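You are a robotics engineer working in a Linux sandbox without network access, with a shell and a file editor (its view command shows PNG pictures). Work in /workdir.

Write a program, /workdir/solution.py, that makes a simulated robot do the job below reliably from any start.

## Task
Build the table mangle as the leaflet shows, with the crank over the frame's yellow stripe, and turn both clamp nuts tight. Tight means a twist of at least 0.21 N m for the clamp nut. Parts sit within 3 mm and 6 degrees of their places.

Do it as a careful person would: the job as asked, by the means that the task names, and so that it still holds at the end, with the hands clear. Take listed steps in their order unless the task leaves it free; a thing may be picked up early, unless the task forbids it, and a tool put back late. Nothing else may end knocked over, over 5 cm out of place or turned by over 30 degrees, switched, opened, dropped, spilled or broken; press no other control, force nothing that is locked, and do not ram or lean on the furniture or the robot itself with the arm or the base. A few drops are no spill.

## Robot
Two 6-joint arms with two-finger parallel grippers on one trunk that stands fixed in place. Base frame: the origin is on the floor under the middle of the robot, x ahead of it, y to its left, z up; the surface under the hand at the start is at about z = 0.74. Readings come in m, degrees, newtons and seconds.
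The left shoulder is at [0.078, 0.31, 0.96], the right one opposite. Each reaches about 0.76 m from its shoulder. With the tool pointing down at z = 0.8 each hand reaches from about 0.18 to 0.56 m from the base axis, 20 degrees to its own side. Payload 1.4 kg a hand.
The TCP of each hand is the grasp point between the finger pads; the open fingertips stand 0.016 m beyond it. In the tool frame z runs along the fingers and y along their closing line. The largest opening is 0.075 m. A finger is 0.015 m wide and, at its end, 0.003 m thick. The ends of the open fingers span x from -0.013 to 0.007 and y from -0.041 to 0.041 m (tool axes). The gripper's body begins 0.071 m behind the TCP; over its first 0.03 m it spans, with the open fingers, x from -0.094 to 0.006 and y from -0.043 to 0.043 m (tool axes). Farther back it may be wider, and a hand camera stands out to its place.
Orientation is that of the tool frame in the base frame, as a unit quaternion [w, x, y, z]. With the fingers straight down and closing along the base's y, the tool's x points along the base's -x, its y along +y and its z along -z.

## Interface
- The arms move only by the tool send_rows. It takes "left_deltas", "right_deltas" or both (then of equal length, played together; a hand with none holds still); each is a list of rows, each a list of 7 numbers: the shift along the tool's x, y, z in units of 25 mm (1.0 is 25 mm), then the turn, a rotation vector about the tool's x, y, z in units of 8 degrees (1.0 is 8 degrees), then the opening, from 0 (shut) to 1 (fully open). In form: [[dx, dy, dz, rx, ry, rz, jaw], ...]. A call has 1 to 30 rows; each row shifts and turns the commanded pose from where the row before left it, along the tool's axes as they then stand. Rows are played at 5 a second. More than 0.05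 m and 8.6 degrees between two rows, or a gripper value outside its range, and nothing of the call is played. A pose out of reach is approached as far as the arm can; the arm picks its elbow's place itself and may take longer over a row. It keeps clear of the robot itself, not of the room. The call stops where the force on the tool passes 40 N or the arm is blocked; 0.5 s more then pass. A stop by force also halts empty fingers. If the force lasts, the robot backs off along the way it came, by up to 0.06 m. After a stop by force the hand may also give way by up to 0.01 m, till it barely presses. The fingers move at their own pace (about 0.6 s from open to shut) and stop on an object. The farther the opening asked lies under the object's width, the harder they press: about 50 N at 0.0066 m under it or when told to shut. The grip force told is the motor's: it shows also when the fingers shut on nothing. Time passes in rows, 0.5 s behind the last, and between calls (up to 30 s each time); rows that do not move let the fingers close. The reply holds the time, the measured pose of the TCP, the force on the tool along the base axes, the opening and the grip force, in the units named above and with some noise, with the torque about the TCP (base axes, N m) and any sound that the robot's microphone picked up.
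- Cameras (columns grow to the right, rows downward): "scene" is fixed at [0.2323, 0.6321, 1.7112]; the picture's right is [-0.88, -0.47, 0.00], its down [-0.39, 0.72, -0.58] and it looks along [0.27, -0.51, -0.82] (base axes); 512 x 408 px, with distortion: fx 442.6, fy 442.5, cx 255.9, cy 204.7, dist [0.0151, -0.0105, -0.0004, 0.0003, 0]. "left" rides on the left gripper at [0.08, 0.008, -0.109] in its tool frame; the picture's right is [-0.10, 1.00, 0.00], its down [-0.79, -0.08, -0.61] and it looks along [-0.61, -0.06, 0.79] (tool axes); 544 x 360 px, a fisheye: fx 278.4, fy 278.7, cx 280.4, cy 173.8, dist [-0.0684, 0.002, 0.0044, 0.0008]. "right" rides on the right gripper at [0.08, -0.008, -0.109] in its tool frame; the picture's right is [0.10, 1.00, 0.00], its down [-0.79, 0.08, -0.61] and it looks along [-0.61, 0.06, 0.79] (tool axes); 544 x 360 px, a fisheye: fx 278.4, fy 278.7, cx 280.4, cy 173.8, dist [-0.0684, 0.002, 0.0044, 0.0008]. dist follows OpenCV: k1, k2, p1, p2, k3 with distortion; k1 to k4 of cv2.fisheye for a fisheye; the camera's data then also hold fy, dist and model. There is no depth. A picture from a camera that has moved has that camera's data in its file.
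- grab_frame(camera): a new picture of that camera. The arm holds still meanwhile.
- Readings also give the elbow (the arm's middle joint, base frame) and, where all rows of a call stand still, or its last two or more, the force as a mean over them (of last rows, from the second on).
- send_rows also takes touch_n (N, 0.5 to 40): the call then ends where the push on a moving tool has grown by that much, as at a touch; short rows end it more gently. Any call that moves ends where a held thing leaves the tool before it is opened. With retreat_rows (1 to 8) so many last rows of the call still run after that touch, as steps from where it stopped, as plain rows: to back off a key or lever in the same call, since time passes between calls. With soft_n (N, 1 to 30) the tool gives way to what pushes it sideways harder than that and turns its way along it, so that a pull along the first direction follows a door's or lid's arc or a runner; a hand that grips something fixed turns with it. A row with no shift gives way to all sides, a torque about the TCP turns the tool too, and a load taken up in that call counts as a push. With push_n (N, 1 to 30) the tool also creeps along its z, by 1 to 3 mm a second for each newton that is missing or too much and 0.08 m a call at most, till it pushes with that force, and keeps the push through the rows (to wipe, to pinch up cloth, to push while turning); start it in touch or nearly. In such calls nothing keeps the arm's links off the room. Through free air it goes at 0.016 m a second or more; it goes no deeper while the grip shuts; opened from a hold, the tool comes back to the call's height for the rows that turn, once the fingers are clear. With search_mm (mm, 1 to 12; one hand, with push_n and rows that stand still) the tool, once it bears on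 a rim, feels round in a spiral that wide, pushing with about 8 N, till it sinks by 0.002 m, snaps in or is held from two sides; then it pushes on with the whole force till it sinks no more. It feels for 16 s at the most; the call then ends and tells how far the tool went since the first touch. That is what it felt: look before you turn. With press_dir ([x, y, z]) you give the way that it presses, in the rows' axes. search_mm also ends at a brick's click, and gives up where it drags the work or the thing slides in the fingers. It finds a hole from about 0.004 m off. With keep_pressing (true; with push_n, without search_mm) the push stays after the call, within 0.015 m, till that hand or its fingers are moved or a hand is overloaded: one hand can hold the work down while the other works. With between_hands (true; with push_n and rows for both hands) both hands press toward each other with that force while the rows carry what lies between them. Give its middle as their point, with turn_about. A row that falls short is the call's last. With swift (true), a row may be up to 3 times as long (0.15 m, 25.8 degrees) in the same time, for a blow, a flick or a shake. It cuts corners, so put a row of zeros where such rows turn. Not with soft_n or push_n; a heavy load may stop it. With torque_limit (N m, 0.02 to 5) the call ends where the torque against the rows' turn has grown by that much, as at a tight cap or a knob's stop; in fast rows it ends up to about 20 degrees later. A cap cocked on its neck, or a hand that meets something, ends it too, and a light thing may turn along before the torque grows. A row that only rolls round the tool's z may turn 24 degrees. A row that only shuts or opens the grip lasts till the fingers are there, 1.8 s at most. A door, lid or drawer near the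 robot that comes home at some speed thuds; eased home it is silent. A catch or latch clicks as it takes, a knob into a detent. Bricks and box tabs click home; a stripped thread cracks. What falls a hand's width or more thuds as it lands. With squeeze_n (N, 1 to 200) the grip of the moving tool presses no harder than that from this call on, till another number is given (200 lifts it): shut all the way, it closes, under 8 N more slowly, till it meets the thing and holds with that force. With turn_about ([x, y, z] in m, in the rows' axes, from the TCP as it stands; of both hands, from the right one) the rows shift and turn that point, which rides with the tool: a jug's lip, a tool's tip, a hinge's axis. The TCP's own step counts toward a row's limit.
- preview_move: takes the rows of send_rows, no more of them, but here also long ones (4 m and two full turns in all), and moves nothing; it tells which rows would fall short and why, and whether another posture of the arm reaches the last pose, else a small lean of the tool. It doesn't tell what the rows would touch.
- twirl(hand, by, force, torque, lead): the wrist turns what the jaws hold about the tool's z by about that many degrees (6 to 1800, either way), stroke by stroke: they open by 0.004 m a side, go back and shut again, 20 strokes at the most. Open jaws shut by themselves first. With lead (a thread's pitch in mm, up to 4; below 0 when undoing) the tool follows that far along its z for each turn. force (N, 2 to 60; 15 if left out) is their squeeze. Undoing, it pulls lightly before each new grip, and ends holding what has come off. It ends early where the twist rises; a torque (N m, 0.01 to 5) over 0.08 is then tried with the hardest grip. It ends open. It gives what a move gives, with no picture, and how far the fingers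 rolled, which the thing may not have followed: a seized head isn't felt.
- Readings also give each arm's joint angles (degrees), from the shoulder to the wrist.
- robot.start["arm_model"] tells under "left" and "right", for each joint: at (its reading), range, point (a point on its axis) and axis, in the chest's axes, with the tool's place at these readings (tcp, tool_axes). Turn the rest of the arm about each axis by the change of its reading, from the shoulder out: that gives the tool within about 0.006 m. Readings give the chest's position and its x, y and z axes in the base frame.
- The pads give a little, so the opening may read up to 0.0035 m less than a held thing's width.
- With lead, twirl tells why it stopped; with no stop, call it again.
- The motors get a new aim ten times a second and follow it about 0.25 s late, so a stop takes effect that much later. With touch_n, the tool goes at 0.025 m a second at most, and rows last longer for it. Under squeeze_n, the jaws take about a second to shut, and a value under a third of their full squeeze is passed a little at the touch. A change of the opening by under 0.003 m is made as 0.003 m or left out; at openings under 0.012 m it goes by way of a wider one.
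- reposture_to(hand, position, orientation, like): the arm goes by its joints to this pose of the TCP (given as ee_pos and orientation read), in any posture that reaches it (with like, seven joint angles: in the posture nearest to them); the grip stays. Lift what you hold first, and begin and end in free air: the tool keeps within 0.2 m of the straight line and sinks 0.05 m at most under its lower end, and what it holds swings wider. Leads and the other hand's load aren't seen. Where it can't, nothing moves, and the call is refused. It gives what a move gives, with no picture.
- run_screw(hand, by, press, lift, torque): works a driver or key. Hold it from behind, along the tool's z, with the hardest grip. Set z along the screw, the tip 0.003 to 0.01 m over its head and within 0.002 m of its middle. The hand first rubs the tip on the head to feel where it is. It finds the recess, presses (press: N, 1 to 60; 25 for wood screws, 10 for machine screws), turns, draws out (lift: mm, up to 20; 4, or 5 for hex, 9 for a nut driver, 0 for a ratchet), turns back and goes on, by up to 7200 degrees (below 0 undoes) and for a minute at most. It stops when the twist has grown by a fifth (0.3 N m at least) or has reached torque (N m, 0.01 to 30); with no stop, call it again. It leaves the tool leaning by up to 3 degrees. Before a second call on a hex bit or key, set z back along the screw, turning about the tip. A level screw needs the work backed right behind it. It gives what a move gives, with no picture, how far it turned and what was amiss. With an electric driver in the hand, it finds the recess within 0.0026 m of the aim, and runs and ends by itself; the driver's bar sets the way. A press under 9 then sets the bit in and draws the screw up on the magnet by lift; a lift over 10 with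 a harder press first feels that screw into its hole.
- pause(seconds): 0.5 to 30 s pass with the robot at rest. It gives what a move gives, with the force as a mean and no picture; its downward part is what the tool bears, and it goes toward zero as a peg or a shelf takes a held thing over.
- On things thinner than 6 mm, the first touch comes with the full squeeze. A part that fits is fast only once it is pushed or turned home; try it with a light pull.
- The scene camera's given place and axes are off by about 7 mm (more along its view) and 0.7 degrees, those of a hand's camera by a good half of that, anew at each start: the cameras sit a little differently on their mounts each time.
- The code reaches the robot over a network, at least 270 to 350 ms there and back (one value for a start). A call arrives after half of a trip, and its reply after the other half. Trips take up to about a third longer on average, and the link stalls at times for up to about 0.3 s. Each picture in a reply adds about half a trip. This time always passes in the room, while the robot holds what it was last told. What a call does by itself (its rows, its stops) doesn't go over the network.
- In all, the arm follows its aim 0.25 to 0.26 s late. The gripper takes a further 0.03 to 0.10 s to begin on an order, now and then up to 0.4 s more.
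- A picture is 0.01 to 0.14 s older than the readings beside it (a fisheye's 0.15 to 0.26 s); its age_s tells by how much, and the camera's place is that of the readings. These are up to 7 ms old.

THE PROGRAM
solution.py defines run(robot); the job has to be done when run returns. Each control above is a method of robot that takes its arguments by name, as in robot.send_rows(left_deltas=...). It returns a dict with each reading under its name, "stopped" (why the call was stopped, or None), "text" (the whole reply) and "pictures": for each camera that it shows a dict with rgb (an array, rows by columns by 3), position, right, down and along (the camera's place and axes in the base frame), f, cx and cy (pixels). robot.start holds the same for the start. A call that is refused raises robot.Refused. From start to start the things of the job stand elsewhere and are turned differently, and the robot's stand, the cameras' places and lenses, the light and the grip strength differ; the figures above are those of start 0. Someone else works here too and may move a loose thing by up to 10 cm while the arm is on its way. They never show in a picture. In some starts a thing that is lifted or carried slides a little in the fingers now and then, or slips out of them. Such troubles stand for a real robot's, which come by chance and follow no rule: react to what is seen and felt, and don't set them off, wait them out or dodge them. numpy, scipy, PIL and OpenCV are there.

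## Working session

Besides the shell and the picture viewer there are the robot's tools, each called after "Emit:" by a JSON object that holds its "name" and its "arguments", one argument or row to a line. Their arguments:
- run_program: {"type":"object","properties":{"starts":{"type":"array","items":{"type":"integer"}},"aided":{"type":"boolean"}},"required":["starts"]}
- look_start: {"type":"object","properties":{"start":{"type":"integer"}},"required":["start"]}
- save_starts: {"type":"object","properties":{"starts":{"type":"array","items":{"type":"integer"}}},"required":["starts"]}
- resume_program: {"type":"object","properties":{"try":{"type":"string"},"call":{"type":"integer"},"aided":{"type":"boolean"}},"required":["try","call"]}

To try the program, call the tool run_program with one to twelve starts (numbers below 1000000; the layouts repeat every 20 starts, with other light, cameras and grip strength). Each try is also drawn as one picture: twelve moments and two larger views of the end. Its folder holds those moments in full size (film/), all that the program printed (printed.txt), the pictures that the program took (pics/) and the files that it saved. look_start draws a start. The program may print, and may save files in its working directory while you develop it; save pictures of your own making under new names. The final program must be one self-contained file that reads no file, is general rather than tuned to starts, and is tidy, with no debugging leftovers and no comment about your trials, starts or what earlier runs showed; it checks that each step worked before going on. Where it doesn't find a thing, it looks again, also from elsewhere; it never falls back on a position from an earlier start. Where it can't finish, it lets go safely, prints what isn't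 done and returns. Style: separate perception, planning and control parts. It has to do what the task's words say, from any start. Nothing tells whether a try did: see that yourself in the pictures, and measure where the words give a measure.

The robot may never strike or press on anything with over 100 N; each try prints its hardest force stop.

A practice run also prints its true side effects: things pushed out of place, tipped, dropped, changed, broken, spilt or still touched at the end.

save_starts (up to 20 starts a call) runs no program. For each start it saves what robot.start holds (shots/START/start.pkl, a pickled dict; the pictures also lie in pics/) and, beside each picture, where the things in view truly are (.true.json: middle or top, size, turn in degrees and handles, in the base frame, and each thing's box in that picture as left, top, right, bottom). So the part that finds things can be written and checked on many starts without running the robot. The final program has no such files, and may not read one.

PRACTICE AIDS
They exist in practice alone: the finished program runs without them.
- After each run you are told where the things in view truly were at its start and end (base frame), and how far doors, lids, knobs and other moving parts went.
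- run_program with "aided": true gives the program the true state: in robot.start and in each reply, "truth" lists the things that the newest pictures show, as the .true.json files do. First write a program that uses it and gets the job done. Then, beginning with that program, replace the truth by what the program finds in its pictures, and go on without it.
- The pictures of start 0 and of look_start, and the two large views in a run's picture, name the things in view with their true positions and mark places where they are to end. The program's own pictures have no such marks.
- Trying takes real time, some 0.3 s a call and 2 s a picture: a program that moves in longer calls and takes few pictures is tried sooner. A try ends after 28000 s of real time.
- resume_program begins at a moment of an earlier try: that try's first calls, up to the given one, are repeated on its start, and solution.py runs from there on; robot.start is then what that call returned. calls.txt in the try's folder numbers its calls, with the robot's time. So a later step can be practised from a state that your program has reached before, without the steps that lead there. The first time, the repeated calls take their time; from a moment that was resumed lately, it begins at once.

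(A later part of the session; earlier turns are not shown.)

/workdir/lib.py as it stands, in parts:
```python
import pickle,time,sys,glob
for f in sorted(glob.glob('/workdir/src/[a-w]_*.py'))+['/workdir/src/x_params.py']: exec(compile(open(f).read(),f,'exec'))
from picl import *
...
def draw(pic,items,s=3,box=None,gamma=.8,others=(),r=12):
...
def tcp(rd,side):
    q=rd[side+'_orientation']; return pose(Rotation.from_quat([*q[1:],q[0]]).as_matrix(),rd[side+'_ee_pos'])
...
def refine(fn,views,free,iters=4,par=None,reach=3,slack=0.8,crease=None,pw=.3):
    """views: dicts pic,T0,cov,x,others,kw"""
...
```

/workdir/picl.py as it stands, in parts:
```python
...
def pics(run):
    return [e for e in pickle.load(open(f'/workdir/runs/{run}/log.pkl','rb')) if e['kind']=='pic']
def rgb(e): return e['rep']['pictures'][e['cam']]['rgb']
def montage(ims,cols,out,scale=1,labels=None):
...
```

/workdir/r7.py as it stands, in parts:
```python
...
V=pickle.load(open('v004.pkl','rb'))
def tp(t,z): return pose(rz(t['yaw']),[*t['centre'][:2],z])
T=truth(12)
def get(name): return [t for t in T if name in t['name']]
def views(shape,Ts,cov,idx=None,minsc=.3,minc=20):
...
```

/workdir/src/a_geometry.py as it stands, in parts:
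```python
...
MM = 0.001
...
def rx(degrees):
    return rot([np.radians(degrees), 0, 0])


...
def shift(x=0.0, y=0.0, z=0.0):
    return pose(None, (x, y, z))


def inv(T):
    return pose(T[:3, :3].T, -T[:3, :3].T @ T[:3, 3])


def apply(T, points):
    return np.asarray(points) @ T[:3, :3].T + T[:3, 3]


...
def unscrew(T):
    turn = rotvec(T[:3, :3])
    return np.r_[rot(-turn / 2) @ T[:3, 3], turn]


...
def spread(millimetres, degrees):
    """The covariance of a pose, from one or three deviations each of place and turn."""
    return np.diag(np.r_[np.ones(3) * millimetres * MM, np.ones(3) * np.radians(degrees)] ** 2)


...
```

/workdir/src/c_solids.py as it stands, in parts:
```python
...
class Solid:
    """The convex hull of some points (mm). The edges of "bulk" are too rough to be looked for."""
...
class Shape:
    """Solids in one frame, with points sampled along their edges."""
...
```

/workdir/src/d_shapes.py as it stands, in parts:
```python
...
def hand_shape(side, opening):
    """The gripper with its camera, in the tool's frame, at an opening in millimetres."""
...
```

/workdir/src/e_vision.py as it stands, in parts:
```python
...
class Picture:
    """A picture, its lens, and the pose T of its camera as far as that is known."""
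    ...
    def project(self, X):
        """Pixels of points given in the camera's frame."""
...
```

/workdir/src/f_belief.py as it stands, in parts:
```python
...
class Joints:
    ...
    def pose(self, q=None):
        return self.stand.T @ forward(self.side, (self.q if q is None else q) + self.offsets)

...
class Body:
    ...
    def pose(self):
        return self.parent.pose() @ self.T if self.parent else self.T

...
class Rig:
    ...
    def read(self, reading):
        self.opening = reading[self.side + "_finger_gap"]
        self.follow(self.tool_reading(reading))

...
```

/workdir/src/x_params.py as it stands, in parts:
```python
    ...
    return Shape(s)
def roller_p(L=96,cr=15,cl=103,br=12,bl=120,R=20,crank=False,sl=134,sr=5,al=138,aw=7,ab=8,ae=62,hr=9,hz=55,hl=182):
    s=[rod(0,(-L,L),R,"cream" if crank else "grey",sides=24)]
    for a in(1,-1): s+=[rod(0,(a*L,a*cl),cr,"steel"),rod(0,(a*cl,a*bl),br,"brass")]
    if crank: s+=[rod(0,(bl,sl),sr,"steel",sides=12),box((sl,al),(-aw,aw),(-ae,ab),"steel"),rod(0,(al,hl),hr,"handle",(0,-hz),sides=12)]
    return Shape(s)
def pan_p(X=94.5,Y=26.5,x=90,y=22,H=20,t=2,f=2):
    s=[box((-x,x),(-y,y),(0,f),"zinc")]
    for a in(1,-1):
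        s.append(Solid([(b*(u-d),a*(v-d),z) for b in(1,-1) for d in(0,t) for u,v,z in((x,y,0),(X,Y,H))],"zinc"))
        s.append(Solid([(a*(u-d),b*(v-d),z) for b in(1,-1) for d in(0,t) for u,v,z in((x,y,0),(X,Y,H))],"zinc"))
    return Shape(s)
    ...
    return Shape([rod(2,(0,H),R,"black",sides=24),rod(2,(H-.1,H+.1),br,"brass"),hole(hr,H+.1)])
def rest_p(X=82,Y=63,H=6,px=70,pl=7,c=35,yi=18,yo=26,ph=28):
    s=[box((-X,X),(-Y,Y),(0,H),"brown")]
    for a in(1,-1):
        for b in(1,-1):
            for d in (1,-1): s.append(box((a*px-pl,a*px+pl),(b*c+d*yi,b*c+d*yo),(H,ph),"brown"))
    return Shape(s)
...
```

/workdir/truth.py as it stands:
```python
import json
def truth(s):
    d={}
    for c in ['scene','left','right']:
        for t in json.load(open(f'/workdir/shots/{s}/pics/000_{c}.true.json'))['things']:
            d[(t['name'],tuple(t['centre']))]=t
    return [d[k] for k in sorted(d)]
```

View /workdir/v/a.png

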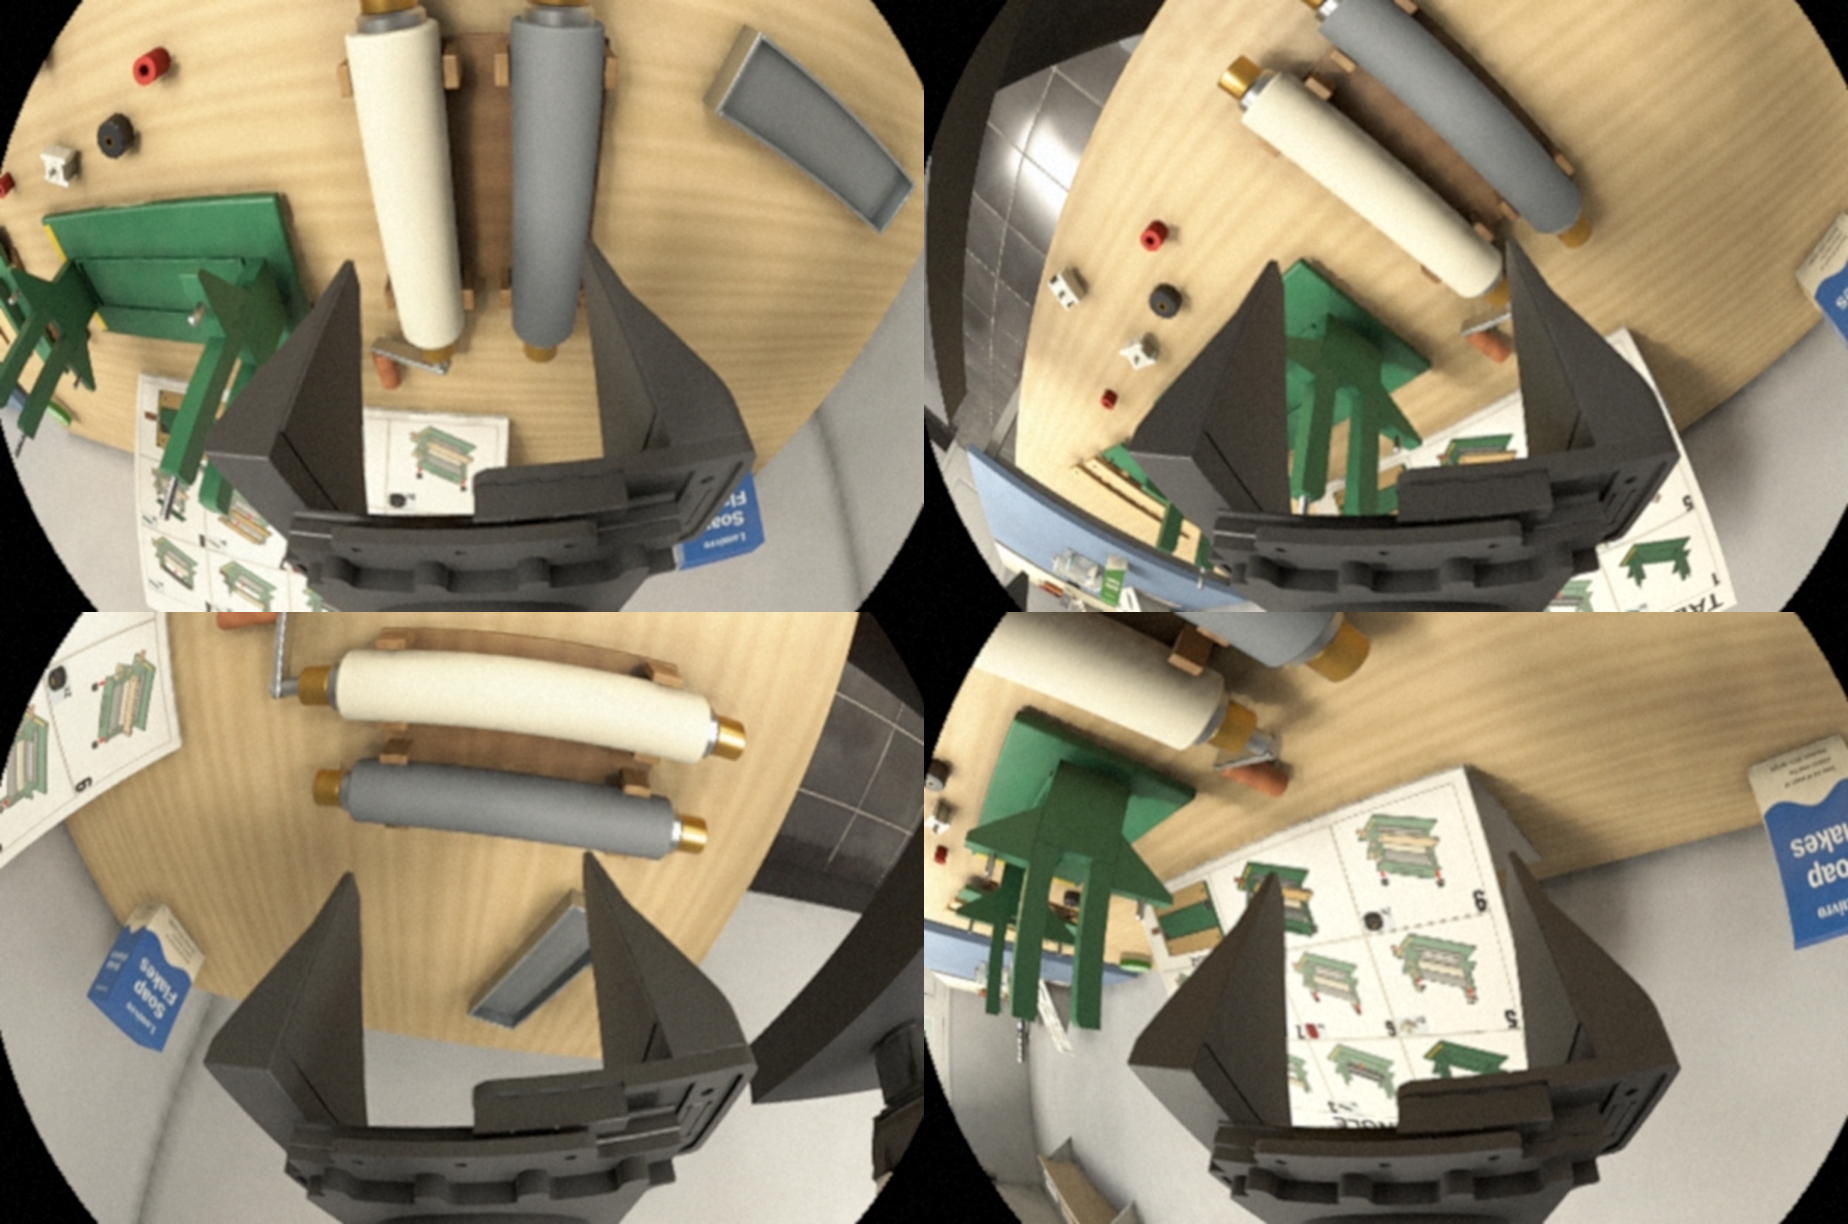

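```bash
cd /workdir; python - <<'E'
s=open('src/x_params.py').read()
a=s.index("def roller_p"); b=s.index("def pan_p")
s=s[:a]+'''def roller_p(L=93,cr=15,c2=13.5,cl=102,br=12,bl=120,R=20,crank=False,sl=134,sr=4,al=138,aw=6,ab=6,ae=58,hr=7,hz=52,hl=180):
    s=[rod(0,(-L,L),R,"cream" if crank else "grey",sides=24)]
    for a in(1,-1): s+=[Solid(np.vstack([rod(0,(a*L,),cr,"steel",raw=1),rod(0,(a*cl,),c2,"steel",raw=1)]),"steel"),rod(0,(a*cl,a*bl),br,"brass")]
    if crank: s+=[rod(0,(bl,sl),sr,"steel",sides=12),box((sl,al),(-aw,aw),(-ae,ab),"steel"),rod(0,(al,hl),hr,"handle",(0,-hz),sides=12)]
    return Shape(s)
_rod=rod
def rod(axis,ends,radius,paint,at=(0,0),sides=16,raw=0):
    if not raw: return _rod(axis,ends,radius,paint,at,sides)
    return _rod(axis,(ends[0],ends[0]+1),radius,paint,at,sides).points[:sides]/MM
'''+s[b:]
a=s.index("def rest_p")
s=s[:a]+'''def rest_p(X=82,Y=63,H=6,px=62,pl=6,c=35,yi=20,yo=27,ph=28):
    s=[box((-X,X),(-Y,Y),(0,H),"brown")]
    for a in(1,-1):
        for b in(1,-1):
            for d in (1,-1): s.append(box((a*px-pl,a*px+pl),(b*c+d*yi,b*c+d*yo),(H,ph),"brown"))
    return Shape(s)
def rack_p(X=90,Y=115,H=6,px=70,pl=4,ph=14,ry_=115):
    return Shape([box((-X,X),(-Y,Y),(0,H),"brown")]+[box((a*px-pl,a*px+pl),(-ry_,ry_),(H,ph),"brown") for a in(1,-1)])
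'''
open('src/x_params.py','w').write(s)
E
cat > r12.py <<'E'
exec(open('r7.py').read())
def pr(vs): print([(v['i'],round(float(v['sc']),2),int(v['n'])) for v in vs])
t=get('pressure')[0]; Tp=tp(t,.766); Tc=shift(0,-.07)@Tp@pose(rx(-70))
idx=[21,22,23,24,25,26,27,28,29,30,31]
vs=views(roller_p(),[Tp],spread(np.array([2,2,1]),np.array([.01,.4,.7])),idx,minc=80); pr(vs)
vc=views(roller_p(crank=True),[Tc],spread(np.array([2,2,2]),np.array([3,.7,.7])),idx,minc=80); pr(vc)
for v in vc: v['kw']=dict(crank=True)
P=refine(roller_p,vs+vc,['L','cr','c2','cl','br','bl','R','sl','sr','al','aw','ab','ae','hr','hz','hl'],10,reach=5,slack=1.3)
for v in vc: print(v['i'],unscrew(inv(Tc)@v['pic'].T@v['T'])*[1e3,1e3,1e3,57,57,57])
S1,S2=roller_p(**P),roller_p(**{**P,'crank':True}); Tr=pose(None,(.436,.176,.74))
ims=[]
for i,b,s in((28,(90,0,460,160),3),(29,(0,0,280,130),4),(26,(160,0,410,225),3),(25,(190,0,380,240),3)):
    it=[(S,[v['T'] for v in w if v['i']==i][0]) for S,w in((S1,vs),(S2,vc)) if any(v['i']==i for v in w)]+[(rest_p(),inv(V[i].T)@Tr)]
    ims.append(draw(V[i],it,s,b,others=V[i].own))
montage(ims,2,'v/a.png',scale=.85)
E
python r12.py
```

```text
[(21, 0.55, 122), (25, 0.56, 223), (26, 0.41, 190), (27, 0.38, 225), (28, 0.47, 246), (30, 0.34, 198), (31, 0.33, 186)]
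[(21, 0.59, 181), (25, 0.49, 321), (26, 0.44, 267), (27, 0.52, 314), (28, 0.58, 341), (29, 0.52, 213), (30, 0.47, 231), (31, 0.37, 196)]
0.634 L=93.6,cr=14.5,c2=12.6,cl=102.2,br=11.5,bl=119.6,R=20.3,sl=132.7,sr=4.3,al=139.1,aw=7.3,ab=4.9,ae=53.8,hr=8.8,hz=50.4,hl=182.5
21 [ 0.44  0.16 -0.46 -0.21  0.13  0.27]
25 [ 0.73  1.03 -0.81  0.5   0.17 -0.21]
26 [ 0.5   0.68  0.56  0.1  -0.07 -0.4 ]
27 [ 1.04  1.34 -1.06  0.46 -0.32 -0.53]
28 [ 0.82  1.06  0.05 -1.59 -0.24 -0.64]
29 [ 0.69  1.29 -0.84  0.3  -0.27 -0.61]
30 [ 0.45  0.09 -0.63  1.21 -0.36 -0.42]
31 [ 1.19  0.72 -1.21 -0.6   0.39 -0.4 ]
```

View /workdir/v/a.png

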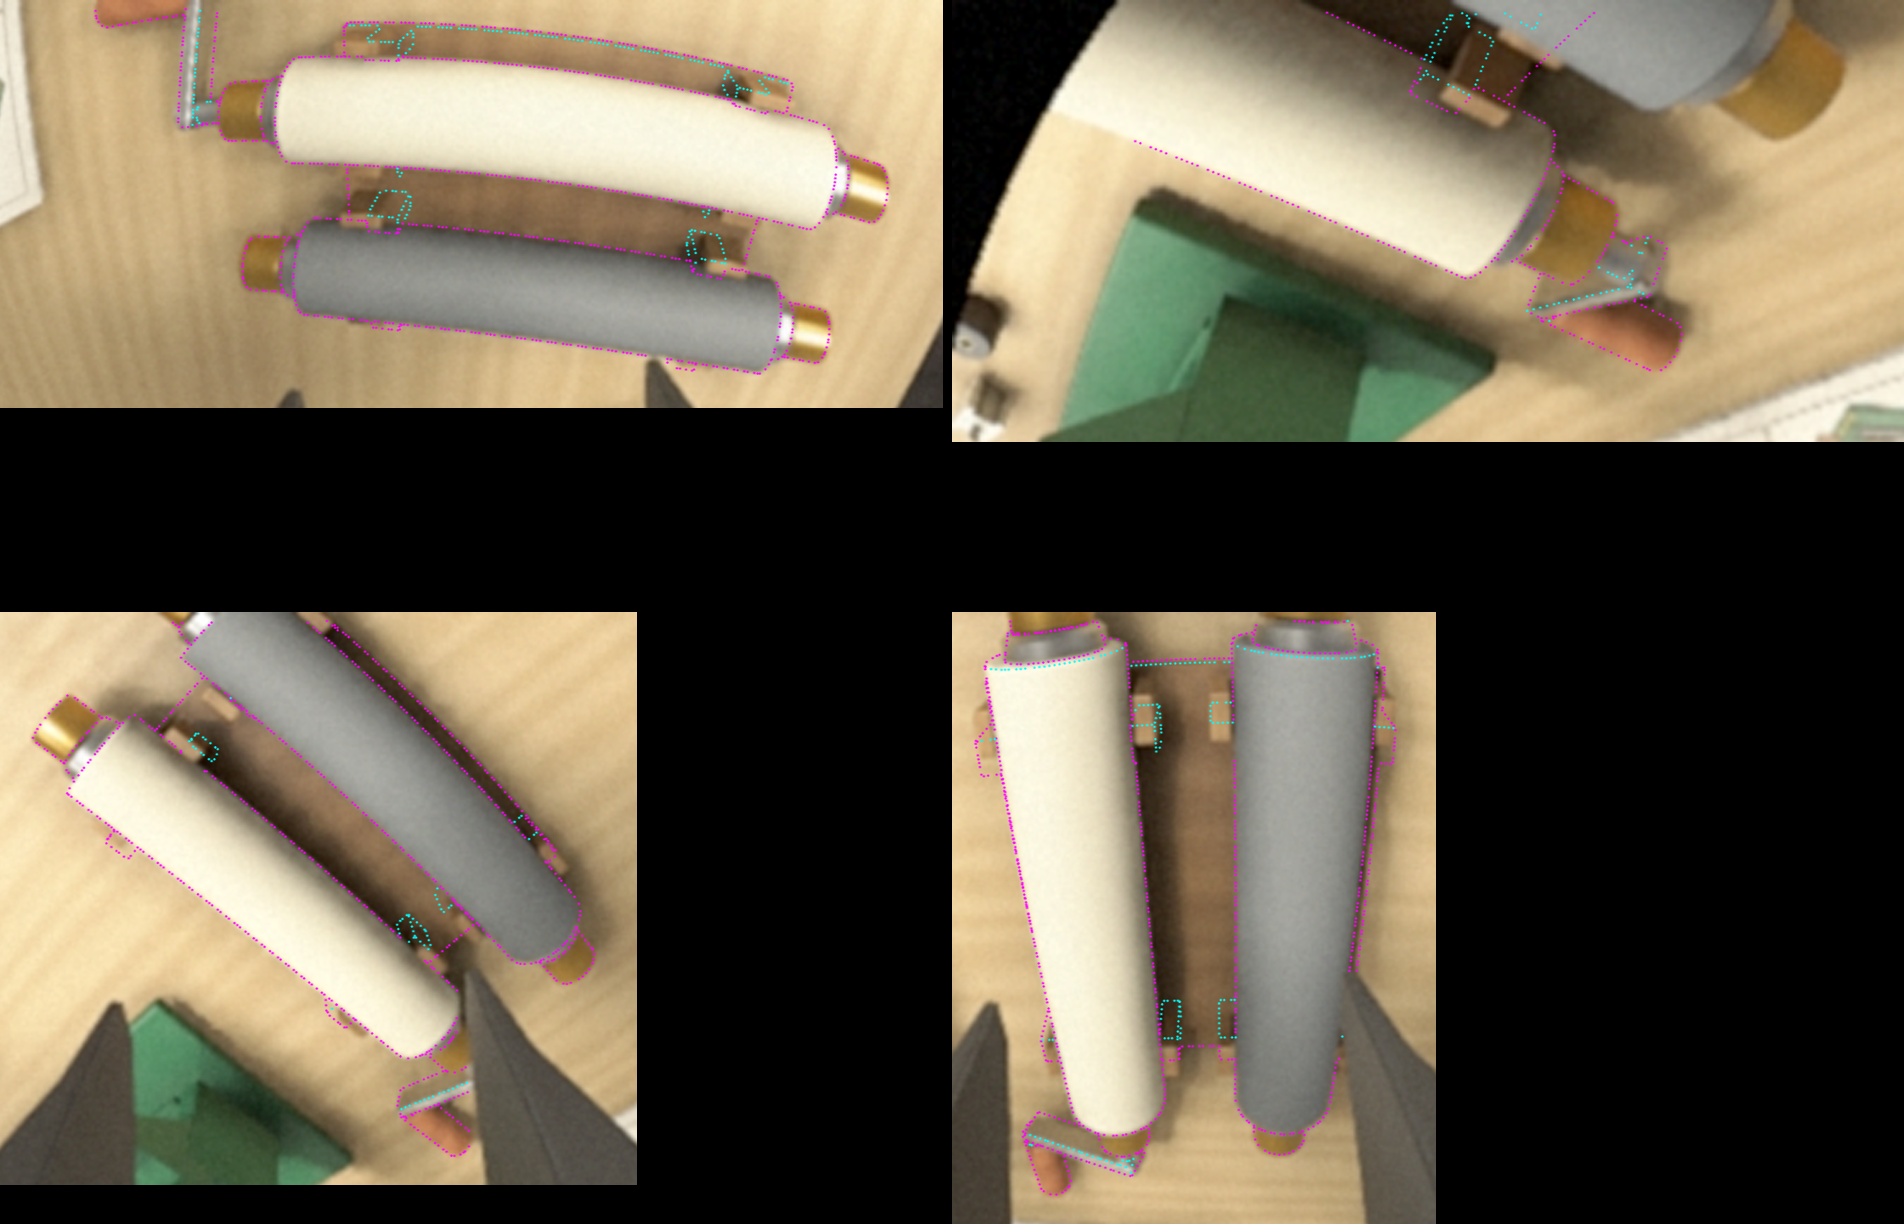

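```bash
cd /workdir; cat src/x_base.py | head -80; sed -n 1,60p old/e8.py | cut -c1-200 | head -50; python - <<'E'
from picl import *
P=pics('007_start16'); print([(i,e['cam']) for i,e in enumerate(P)])
montage([rgb(e) for e in P if e['cam']!='scene'][:8],4,'v/a.png',scale=.8,labels=[i for i,e in enumerate(P) if e['cam']!='scene'])
E
```

```text
import pickle, time
import numpy as np, cv2
from scipy.spatial.transform import Rotation
np.set_printoptions(precision=4,suppress=True,linewidth=170)

def rot(v): return Rotation.from_rotvec(np.asarray(v,float)).as_matrix()
def rotvec(R): return Rotation.from_matrix(R).as_rotvec()
def rx(d): return rot([np.radians(d),0,0])
def ry(d): return rot([0,np.radians(d),0])
def rz(d): return rot([0,0,np.radians(d)])
def pose(R=np.eye(3),p=(0,0,0)):
    T=np.eye(4); T[:3,:3]=R; T[:3,3]=p; return T
def inv(T): return pose(T[:3,:3].T,-T[:3,:3].T@T[:3,3])
DOWN=np.diag([-1.,1,-1])
def tool(yaw,tilt=0,roll=0): return rz(yaw)@ry(-tilt)@rx(roll)@DOWN
def ik(side,T):
    """joint angles (deg) [q1,q2,q4,q5,q6,q7] in a right-handed convention and margin"""
    s=1 if side=='left' else -1
    R=T[:3,:3]; W=T[:3,3]+R@np.array([-0.044,0,-0.1663])-np.array([0.06,0.3*s,0.96])
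    q1=np.degrees(np.arctan2(W[1],W[0])); Rl=rz(-q1)@R
    z=Rl[:,2]; q6=np.degrees(np.arcsin(np.clip(z[1],-1,1))); pitch=np.degrees(np.arctan2(-z[0],-z[2]))
    Rr=(ry(pitch)@rx(q6)).T@Rl@DOWN.T; q7=np.degrees(np.arctan2(Rr[1,0],Rr[0,0]))
    a=np.hypot(W[0],W[1])-0.02+0.074*np.sin(np.radians(pitch)); b=W[2]+0.074*np.cos(np.radians(pitch))
    l1,l2=0.264,np.hypot(0.245,0.06); d=np.hypot(a,b)
    c=(d*d-l1*l1-l2*l2)/(2*l1*l2)
    if c>1: return None,-(d-l1-l2)*1000
    e=np.arccos(c); q2=np.degrees(np.arctan2(a,b)-np.arctan2(l2*np.sin(e),l1+l2*np.cos(e)))
    q4=np.degrees(e)+np.degrees(np.arctan2(0.06,0.245)); q5=180+pitch-q2-q4
    m=min(118-q2,q2+88,175-q4,np.degrees(e)-10,88-q5,q5+88,88-abs(q6),118-abs(q7))
    return np.array([q1,q2,q4,q5,q6,q7]),m
LOG=[]
class Arm:
    def __init__(s,robot,side):
        s.r=robot; s.side=side; s.jaw=1.0; s.take(robot.start); s.cmd=s.T.copy()
    def take(s,rep):
        s.rep=rep; q=rep[s.side+'_orientation']
        s.T=pose(Rotation.from_quat([*q[1:],q[0]]).as_matrix(),rep[s.side+'_ee_pos'])
    def rows(s,A,B,step=0.03,turn=6,jaw=None):
        jaw=s.jaw if jaw is None else jaw
        w=rotvec(A[:3,:3].T@B[:3,:3]); d=B[:3,3]-A[:3,3]
        n=max(1,int(np.ceil(max(np.linalg.norm(d)/step,np.degrees(np.linalg.norm(w))/turn))))
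        return [[*((A[:3,:3]@rot(w*i/n)).T@d/n/0.025),*(np.degrees(w)/n/8),jaw] for i in range(n)]
    def send(s,rows,**kw):
        for i in range(0,len(rows),30):
            rep=s.r.send_rows(**{s.side+'_deltas':[[float(x) for x in r] for r in rows[i:i+30]]},**kw); s.take(rep)
            LOG.append(dict(kind='move',side=s.side,rep={k:v for k,v in rep.items() if k!='pictures'}))
            if rep['stopped']: print('STOP',rep['stopped']); break
        return rep
    def go(s,T,frm=None,**kw):
        o={k:kw.pop(k) for k in ('step','turn','jaw') if k in kw}
        if 'jaw' in o: s.jaw=o['jaw']
        rep=s.send(s.rows(s.cmd if frm is None else frm,T,**o),**kw); s.cmd=T.copy()
        e=inv(T)@s.T
        print(s.side,'go',T[:3,3],'err mm',(s.T[:3,3]-T[:3,3])*1000,'deg',np.degrees(rotvec(s.T[:3,:3]@T[:3,:3].T)).round(2),'F',rep[s.side+'_ft_force'],'t',rep['time'])
        return rep
    def look(s,cam=None,tag=''):
        rep=s.r.grab_frame(camera=cam or s.side)
        LOG.append(dict(kind='pic',side=s.side,cam=cam or s.side,tag=tag,rep=rep,T=s.T.copy()))
        return rep
def save():
    pickle.dump(LOG,open('log.pkl','wb'))
CAM={'left':np.array([0.08,0.008,-0.109]),'right':np.array([0.08,-0.008,-0.109])}
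def at_cam(side,R,c): return pose(R,np.array(c)-R@CAM[side])
def view(side,target,dist,yaw,tilt,a=20,roll=0):
    R=tool(yaw,tilt,roll); a=np.radians(a)
    d=R@np.array([-np.sin(a),0,np.cos(a)])
    return at_cam(side,R,np.array(target)-dist*d)
HULL=np.array([[x,y,z] for x,z in [(0.007,0.016),(-0.013,0.016),(0.006,-0.03),(-0.05,-0.03),(0.006,-0.071),(-0.094,-0.071),(-0.05,-0.071),(0.095,-0.1),(0.05,-0.1)] for y in(-0.043,0,0.043)])
def clear(T,boxes):
    P=HULL@T[:3,:3].T+T[:3,3]; m=(P[:,2]-0.74).min()
    for b in boxes:
        q=np.abs((P-b['centre'])@rz(b['yaw']))-np.array(b['size'])/2
        m=min(m,np.linalg.norm(np.maximum(q,0),axis=1).min())
    return m
def truth_of(robot):
    return robot.start['truth']
import pickle
np.set_printoptions(precision=2,suppress=True,linewidth=170)
BAND=np.array([.35,.55,.55,.4,.4,.4])
LOG=[]
class A:
    def __init__(s,robot,side):
        s.r=robot; s.side=side; s.take(robot.start); s.order=s.q.copy()
    def take(s,rep):
        o=rep[s.side+'_orientation']; s.T=pose(Rotation.from_quat([*o[1:],o[0]]).as_matrix(),rep[s.side+'_ee_pos']); s.q=inverse(s.side,s.T); s.rep=rep
    def send(s,orders,still=1):
        P=[forward(s.side,o) for o in [s.order,*orders]]
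        rows=[[*(x[:3]/.025),*(np.degrees(x[3:])/8),1.] for x in (untwist(inv(a)@b) for a,b in zip(P,P[1:]))]+[[0]*6+[1.]]*still
        q0=s.q; o0=s.order
        s.take(s.r.send_rows(**{s.side+'_deltas':[[float(x) for x in r] for r in rows]})); s.order=orders[-1]
        LOG.append(dict(q0=q0,q=s.q,o0=o0,o=s.order,t=s.rep['time'],j=s.rep[s.side+'_joint angles'],tag=s.tag))
def run(robot):
    a=A(robot,'right'); rng=np.random.default_rng(1)
    try:
        q=inverse('right',pose(tool_axes(40,10),[0.33,-0.25,0.92])); a.tag='go'
        a.send(list(np.linspace(a.order,q,12)[1:]))
        a.tag='ramp'
        for sgn,n in((1,14),(-1,28),(1,28)):
            for i in range(n): a.send([a.order+sgn*0.1],still=0)
        a.tag='wait'
        for i in range(3): a.send([a.order],still=4)
        a.tag='big'
        for i in range(24):
            t=q+rng.normal(0,1.5,6); a.send(list(np.linspace(a.order,t,3)[1:]),still=0); a.send([a.order],still=0)
        a.tag='dither'
        for i in range(12):
            t=q+rng.normal(0,1.5,6); o=list(np.linspace(a.order,t,3)[1:])
            o+=[t+BAND*k*(-1)**n for n,k in enumerate(np.linspace(2.2,.6,10))]+[t]
            a.send(o,still=0)
    finally: pickle.dump(LOG,open('log.pkl','wb'))
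[(0, 'left'), (1, 'left'), (2, 'left'), (3, 'left'), (4, 'left'), (5, 'right'), (6, 'right'), (7, 'right'), (8, 'right'), (9, 'right'), (10, 'right'), (11, 'right'), (12, 'right'), (13, 'right')]
```

View /workdir/v/a.png

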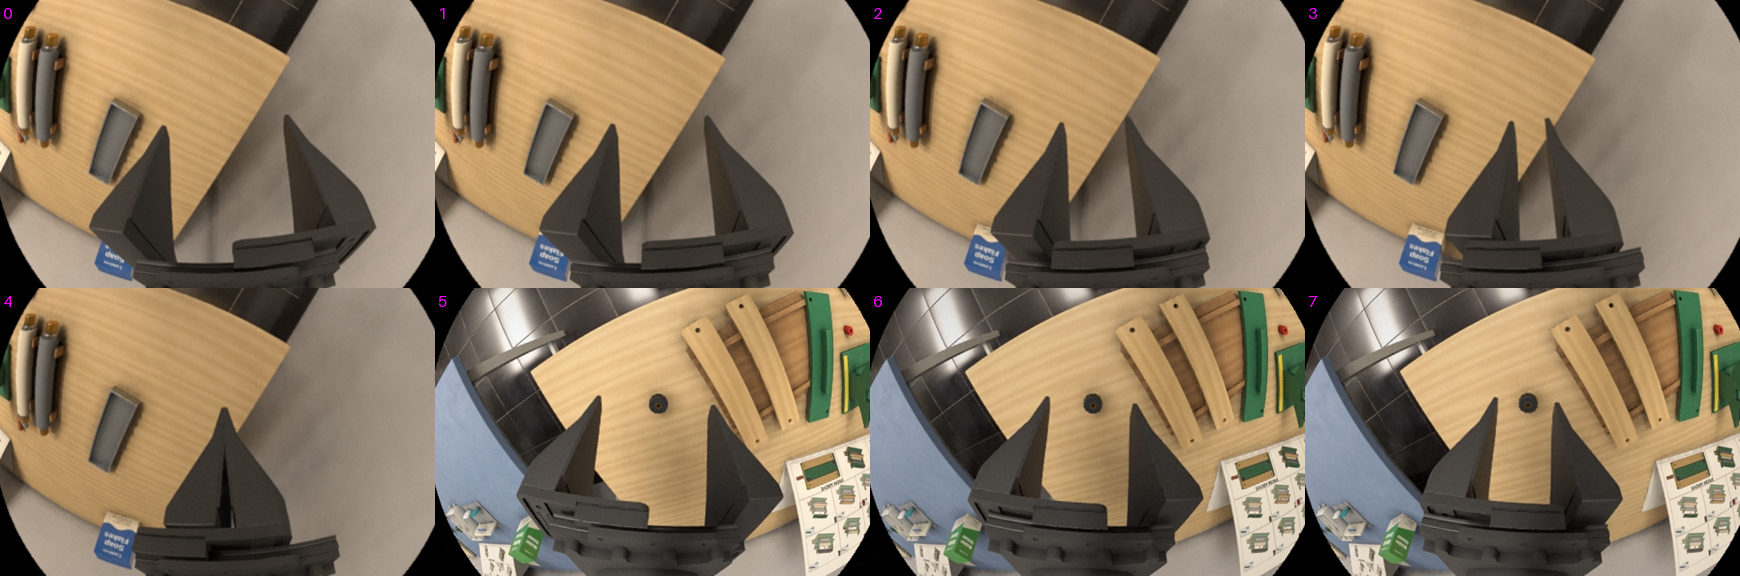

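```bash
cd /workdir; python - <<'E'
from lib import *
P=pics('007_start16'); d=pickle.load(open('shots/16/start.pkl','rb'))
L=[e for e in pickle.load(open('runs/007_start16/log.pkl','rb'))]
ims=[]
for e in L:
    if e['kind']=='move': last=e['rep']
    elif any(e is p or e['rep']['pictures'][e['cam']]['position']==p['rep']['pictures'][p['cam']]['position'] for p in P[10:]):
        pic=Picture(e['rep']['pictures'][e['cam']]); H=tcp(last,'left'); T=inv(pic.T)@H
        S=hand_shape('left',last['left_finger_gap']*1e3); c=pic.project(apply(T,[0,0,-.1]))
        ims.append(draw(pic,[],3,np.r_[c-[140,110],c+[140,110]],gamma=.6))
montage(ims[:4],2,'v/a.png',scale=.9)
E
```

```text
Traceback (most recent call last):
  File "<stdin>", line 7, in <module>
ValueError: The truth value of an array with more than one element is ambiguous. Use a.any() or a.all()
```

View /workdir/v/a.png

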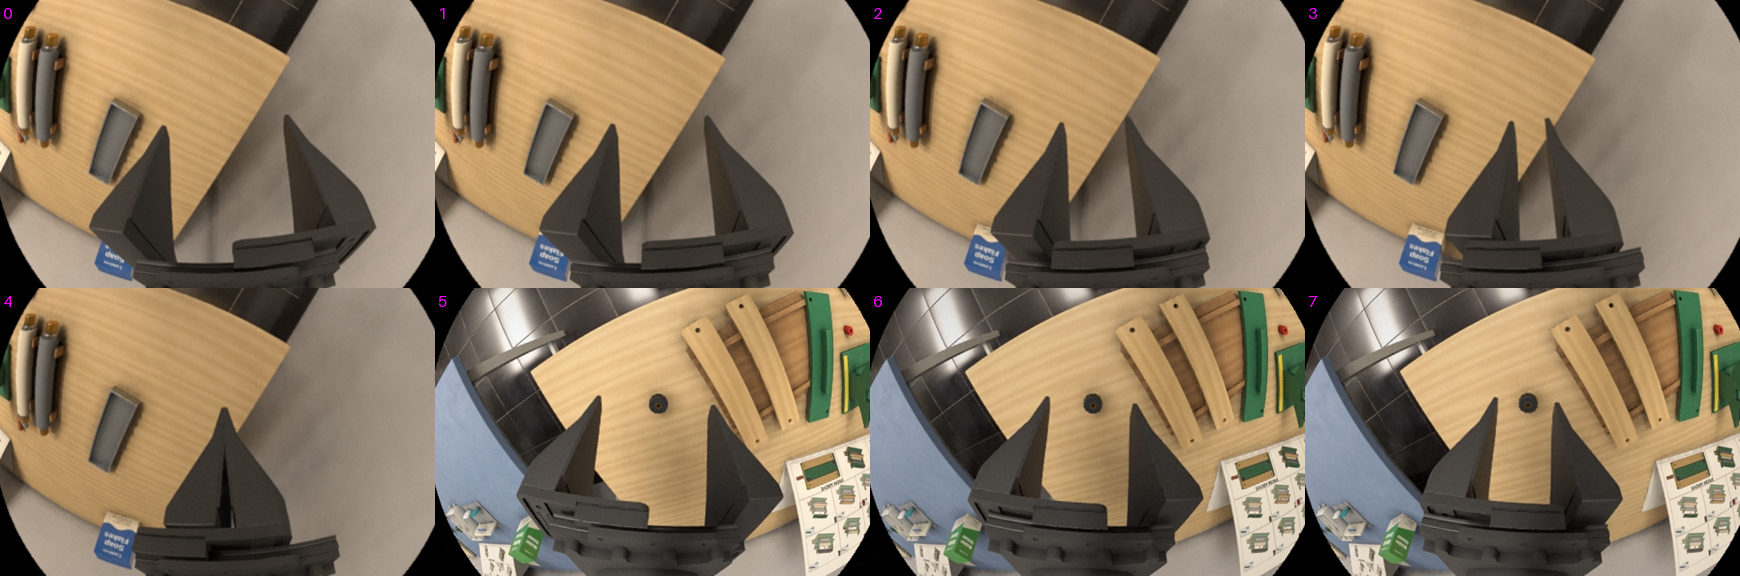

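```bash
cd /workdir; python - <<'E'
from lib import *
L=pickle.load(open('runs/007_start16/log.pkl','rb')); ims=[]; k=0
for e in L:
    if e['kind']=='move': last=e['rep']; continue
    k+=1
    if k>10:
        pic=Picture(e['rep']['pictures'][e['cam']]); H=tcp(last,'left'); T=inv(pic.T)@H
        c=pic.project(apply(T,[0,0,-.1])); print(np.linalg.norm(apply(T,[.08,0,-.109])),inv(T)[:3,3])
        ims.append(draw(pic,[],3,np.r_[c-[120,100],c+[120,100]],gamma=.6))
montage(ims[:4],2,'v/a.png',scale=.9)
E
```

```text
0.30638870815354285 [-0.08 -0.24 -0.  ]
0.3198305978638519 [-0.21 -0.1  -0.03]
0.2503714896607409 [ 0.19 -0.21 -0.03]
0.2964419249619701 [-0.08 -0.24 -0.03]
```

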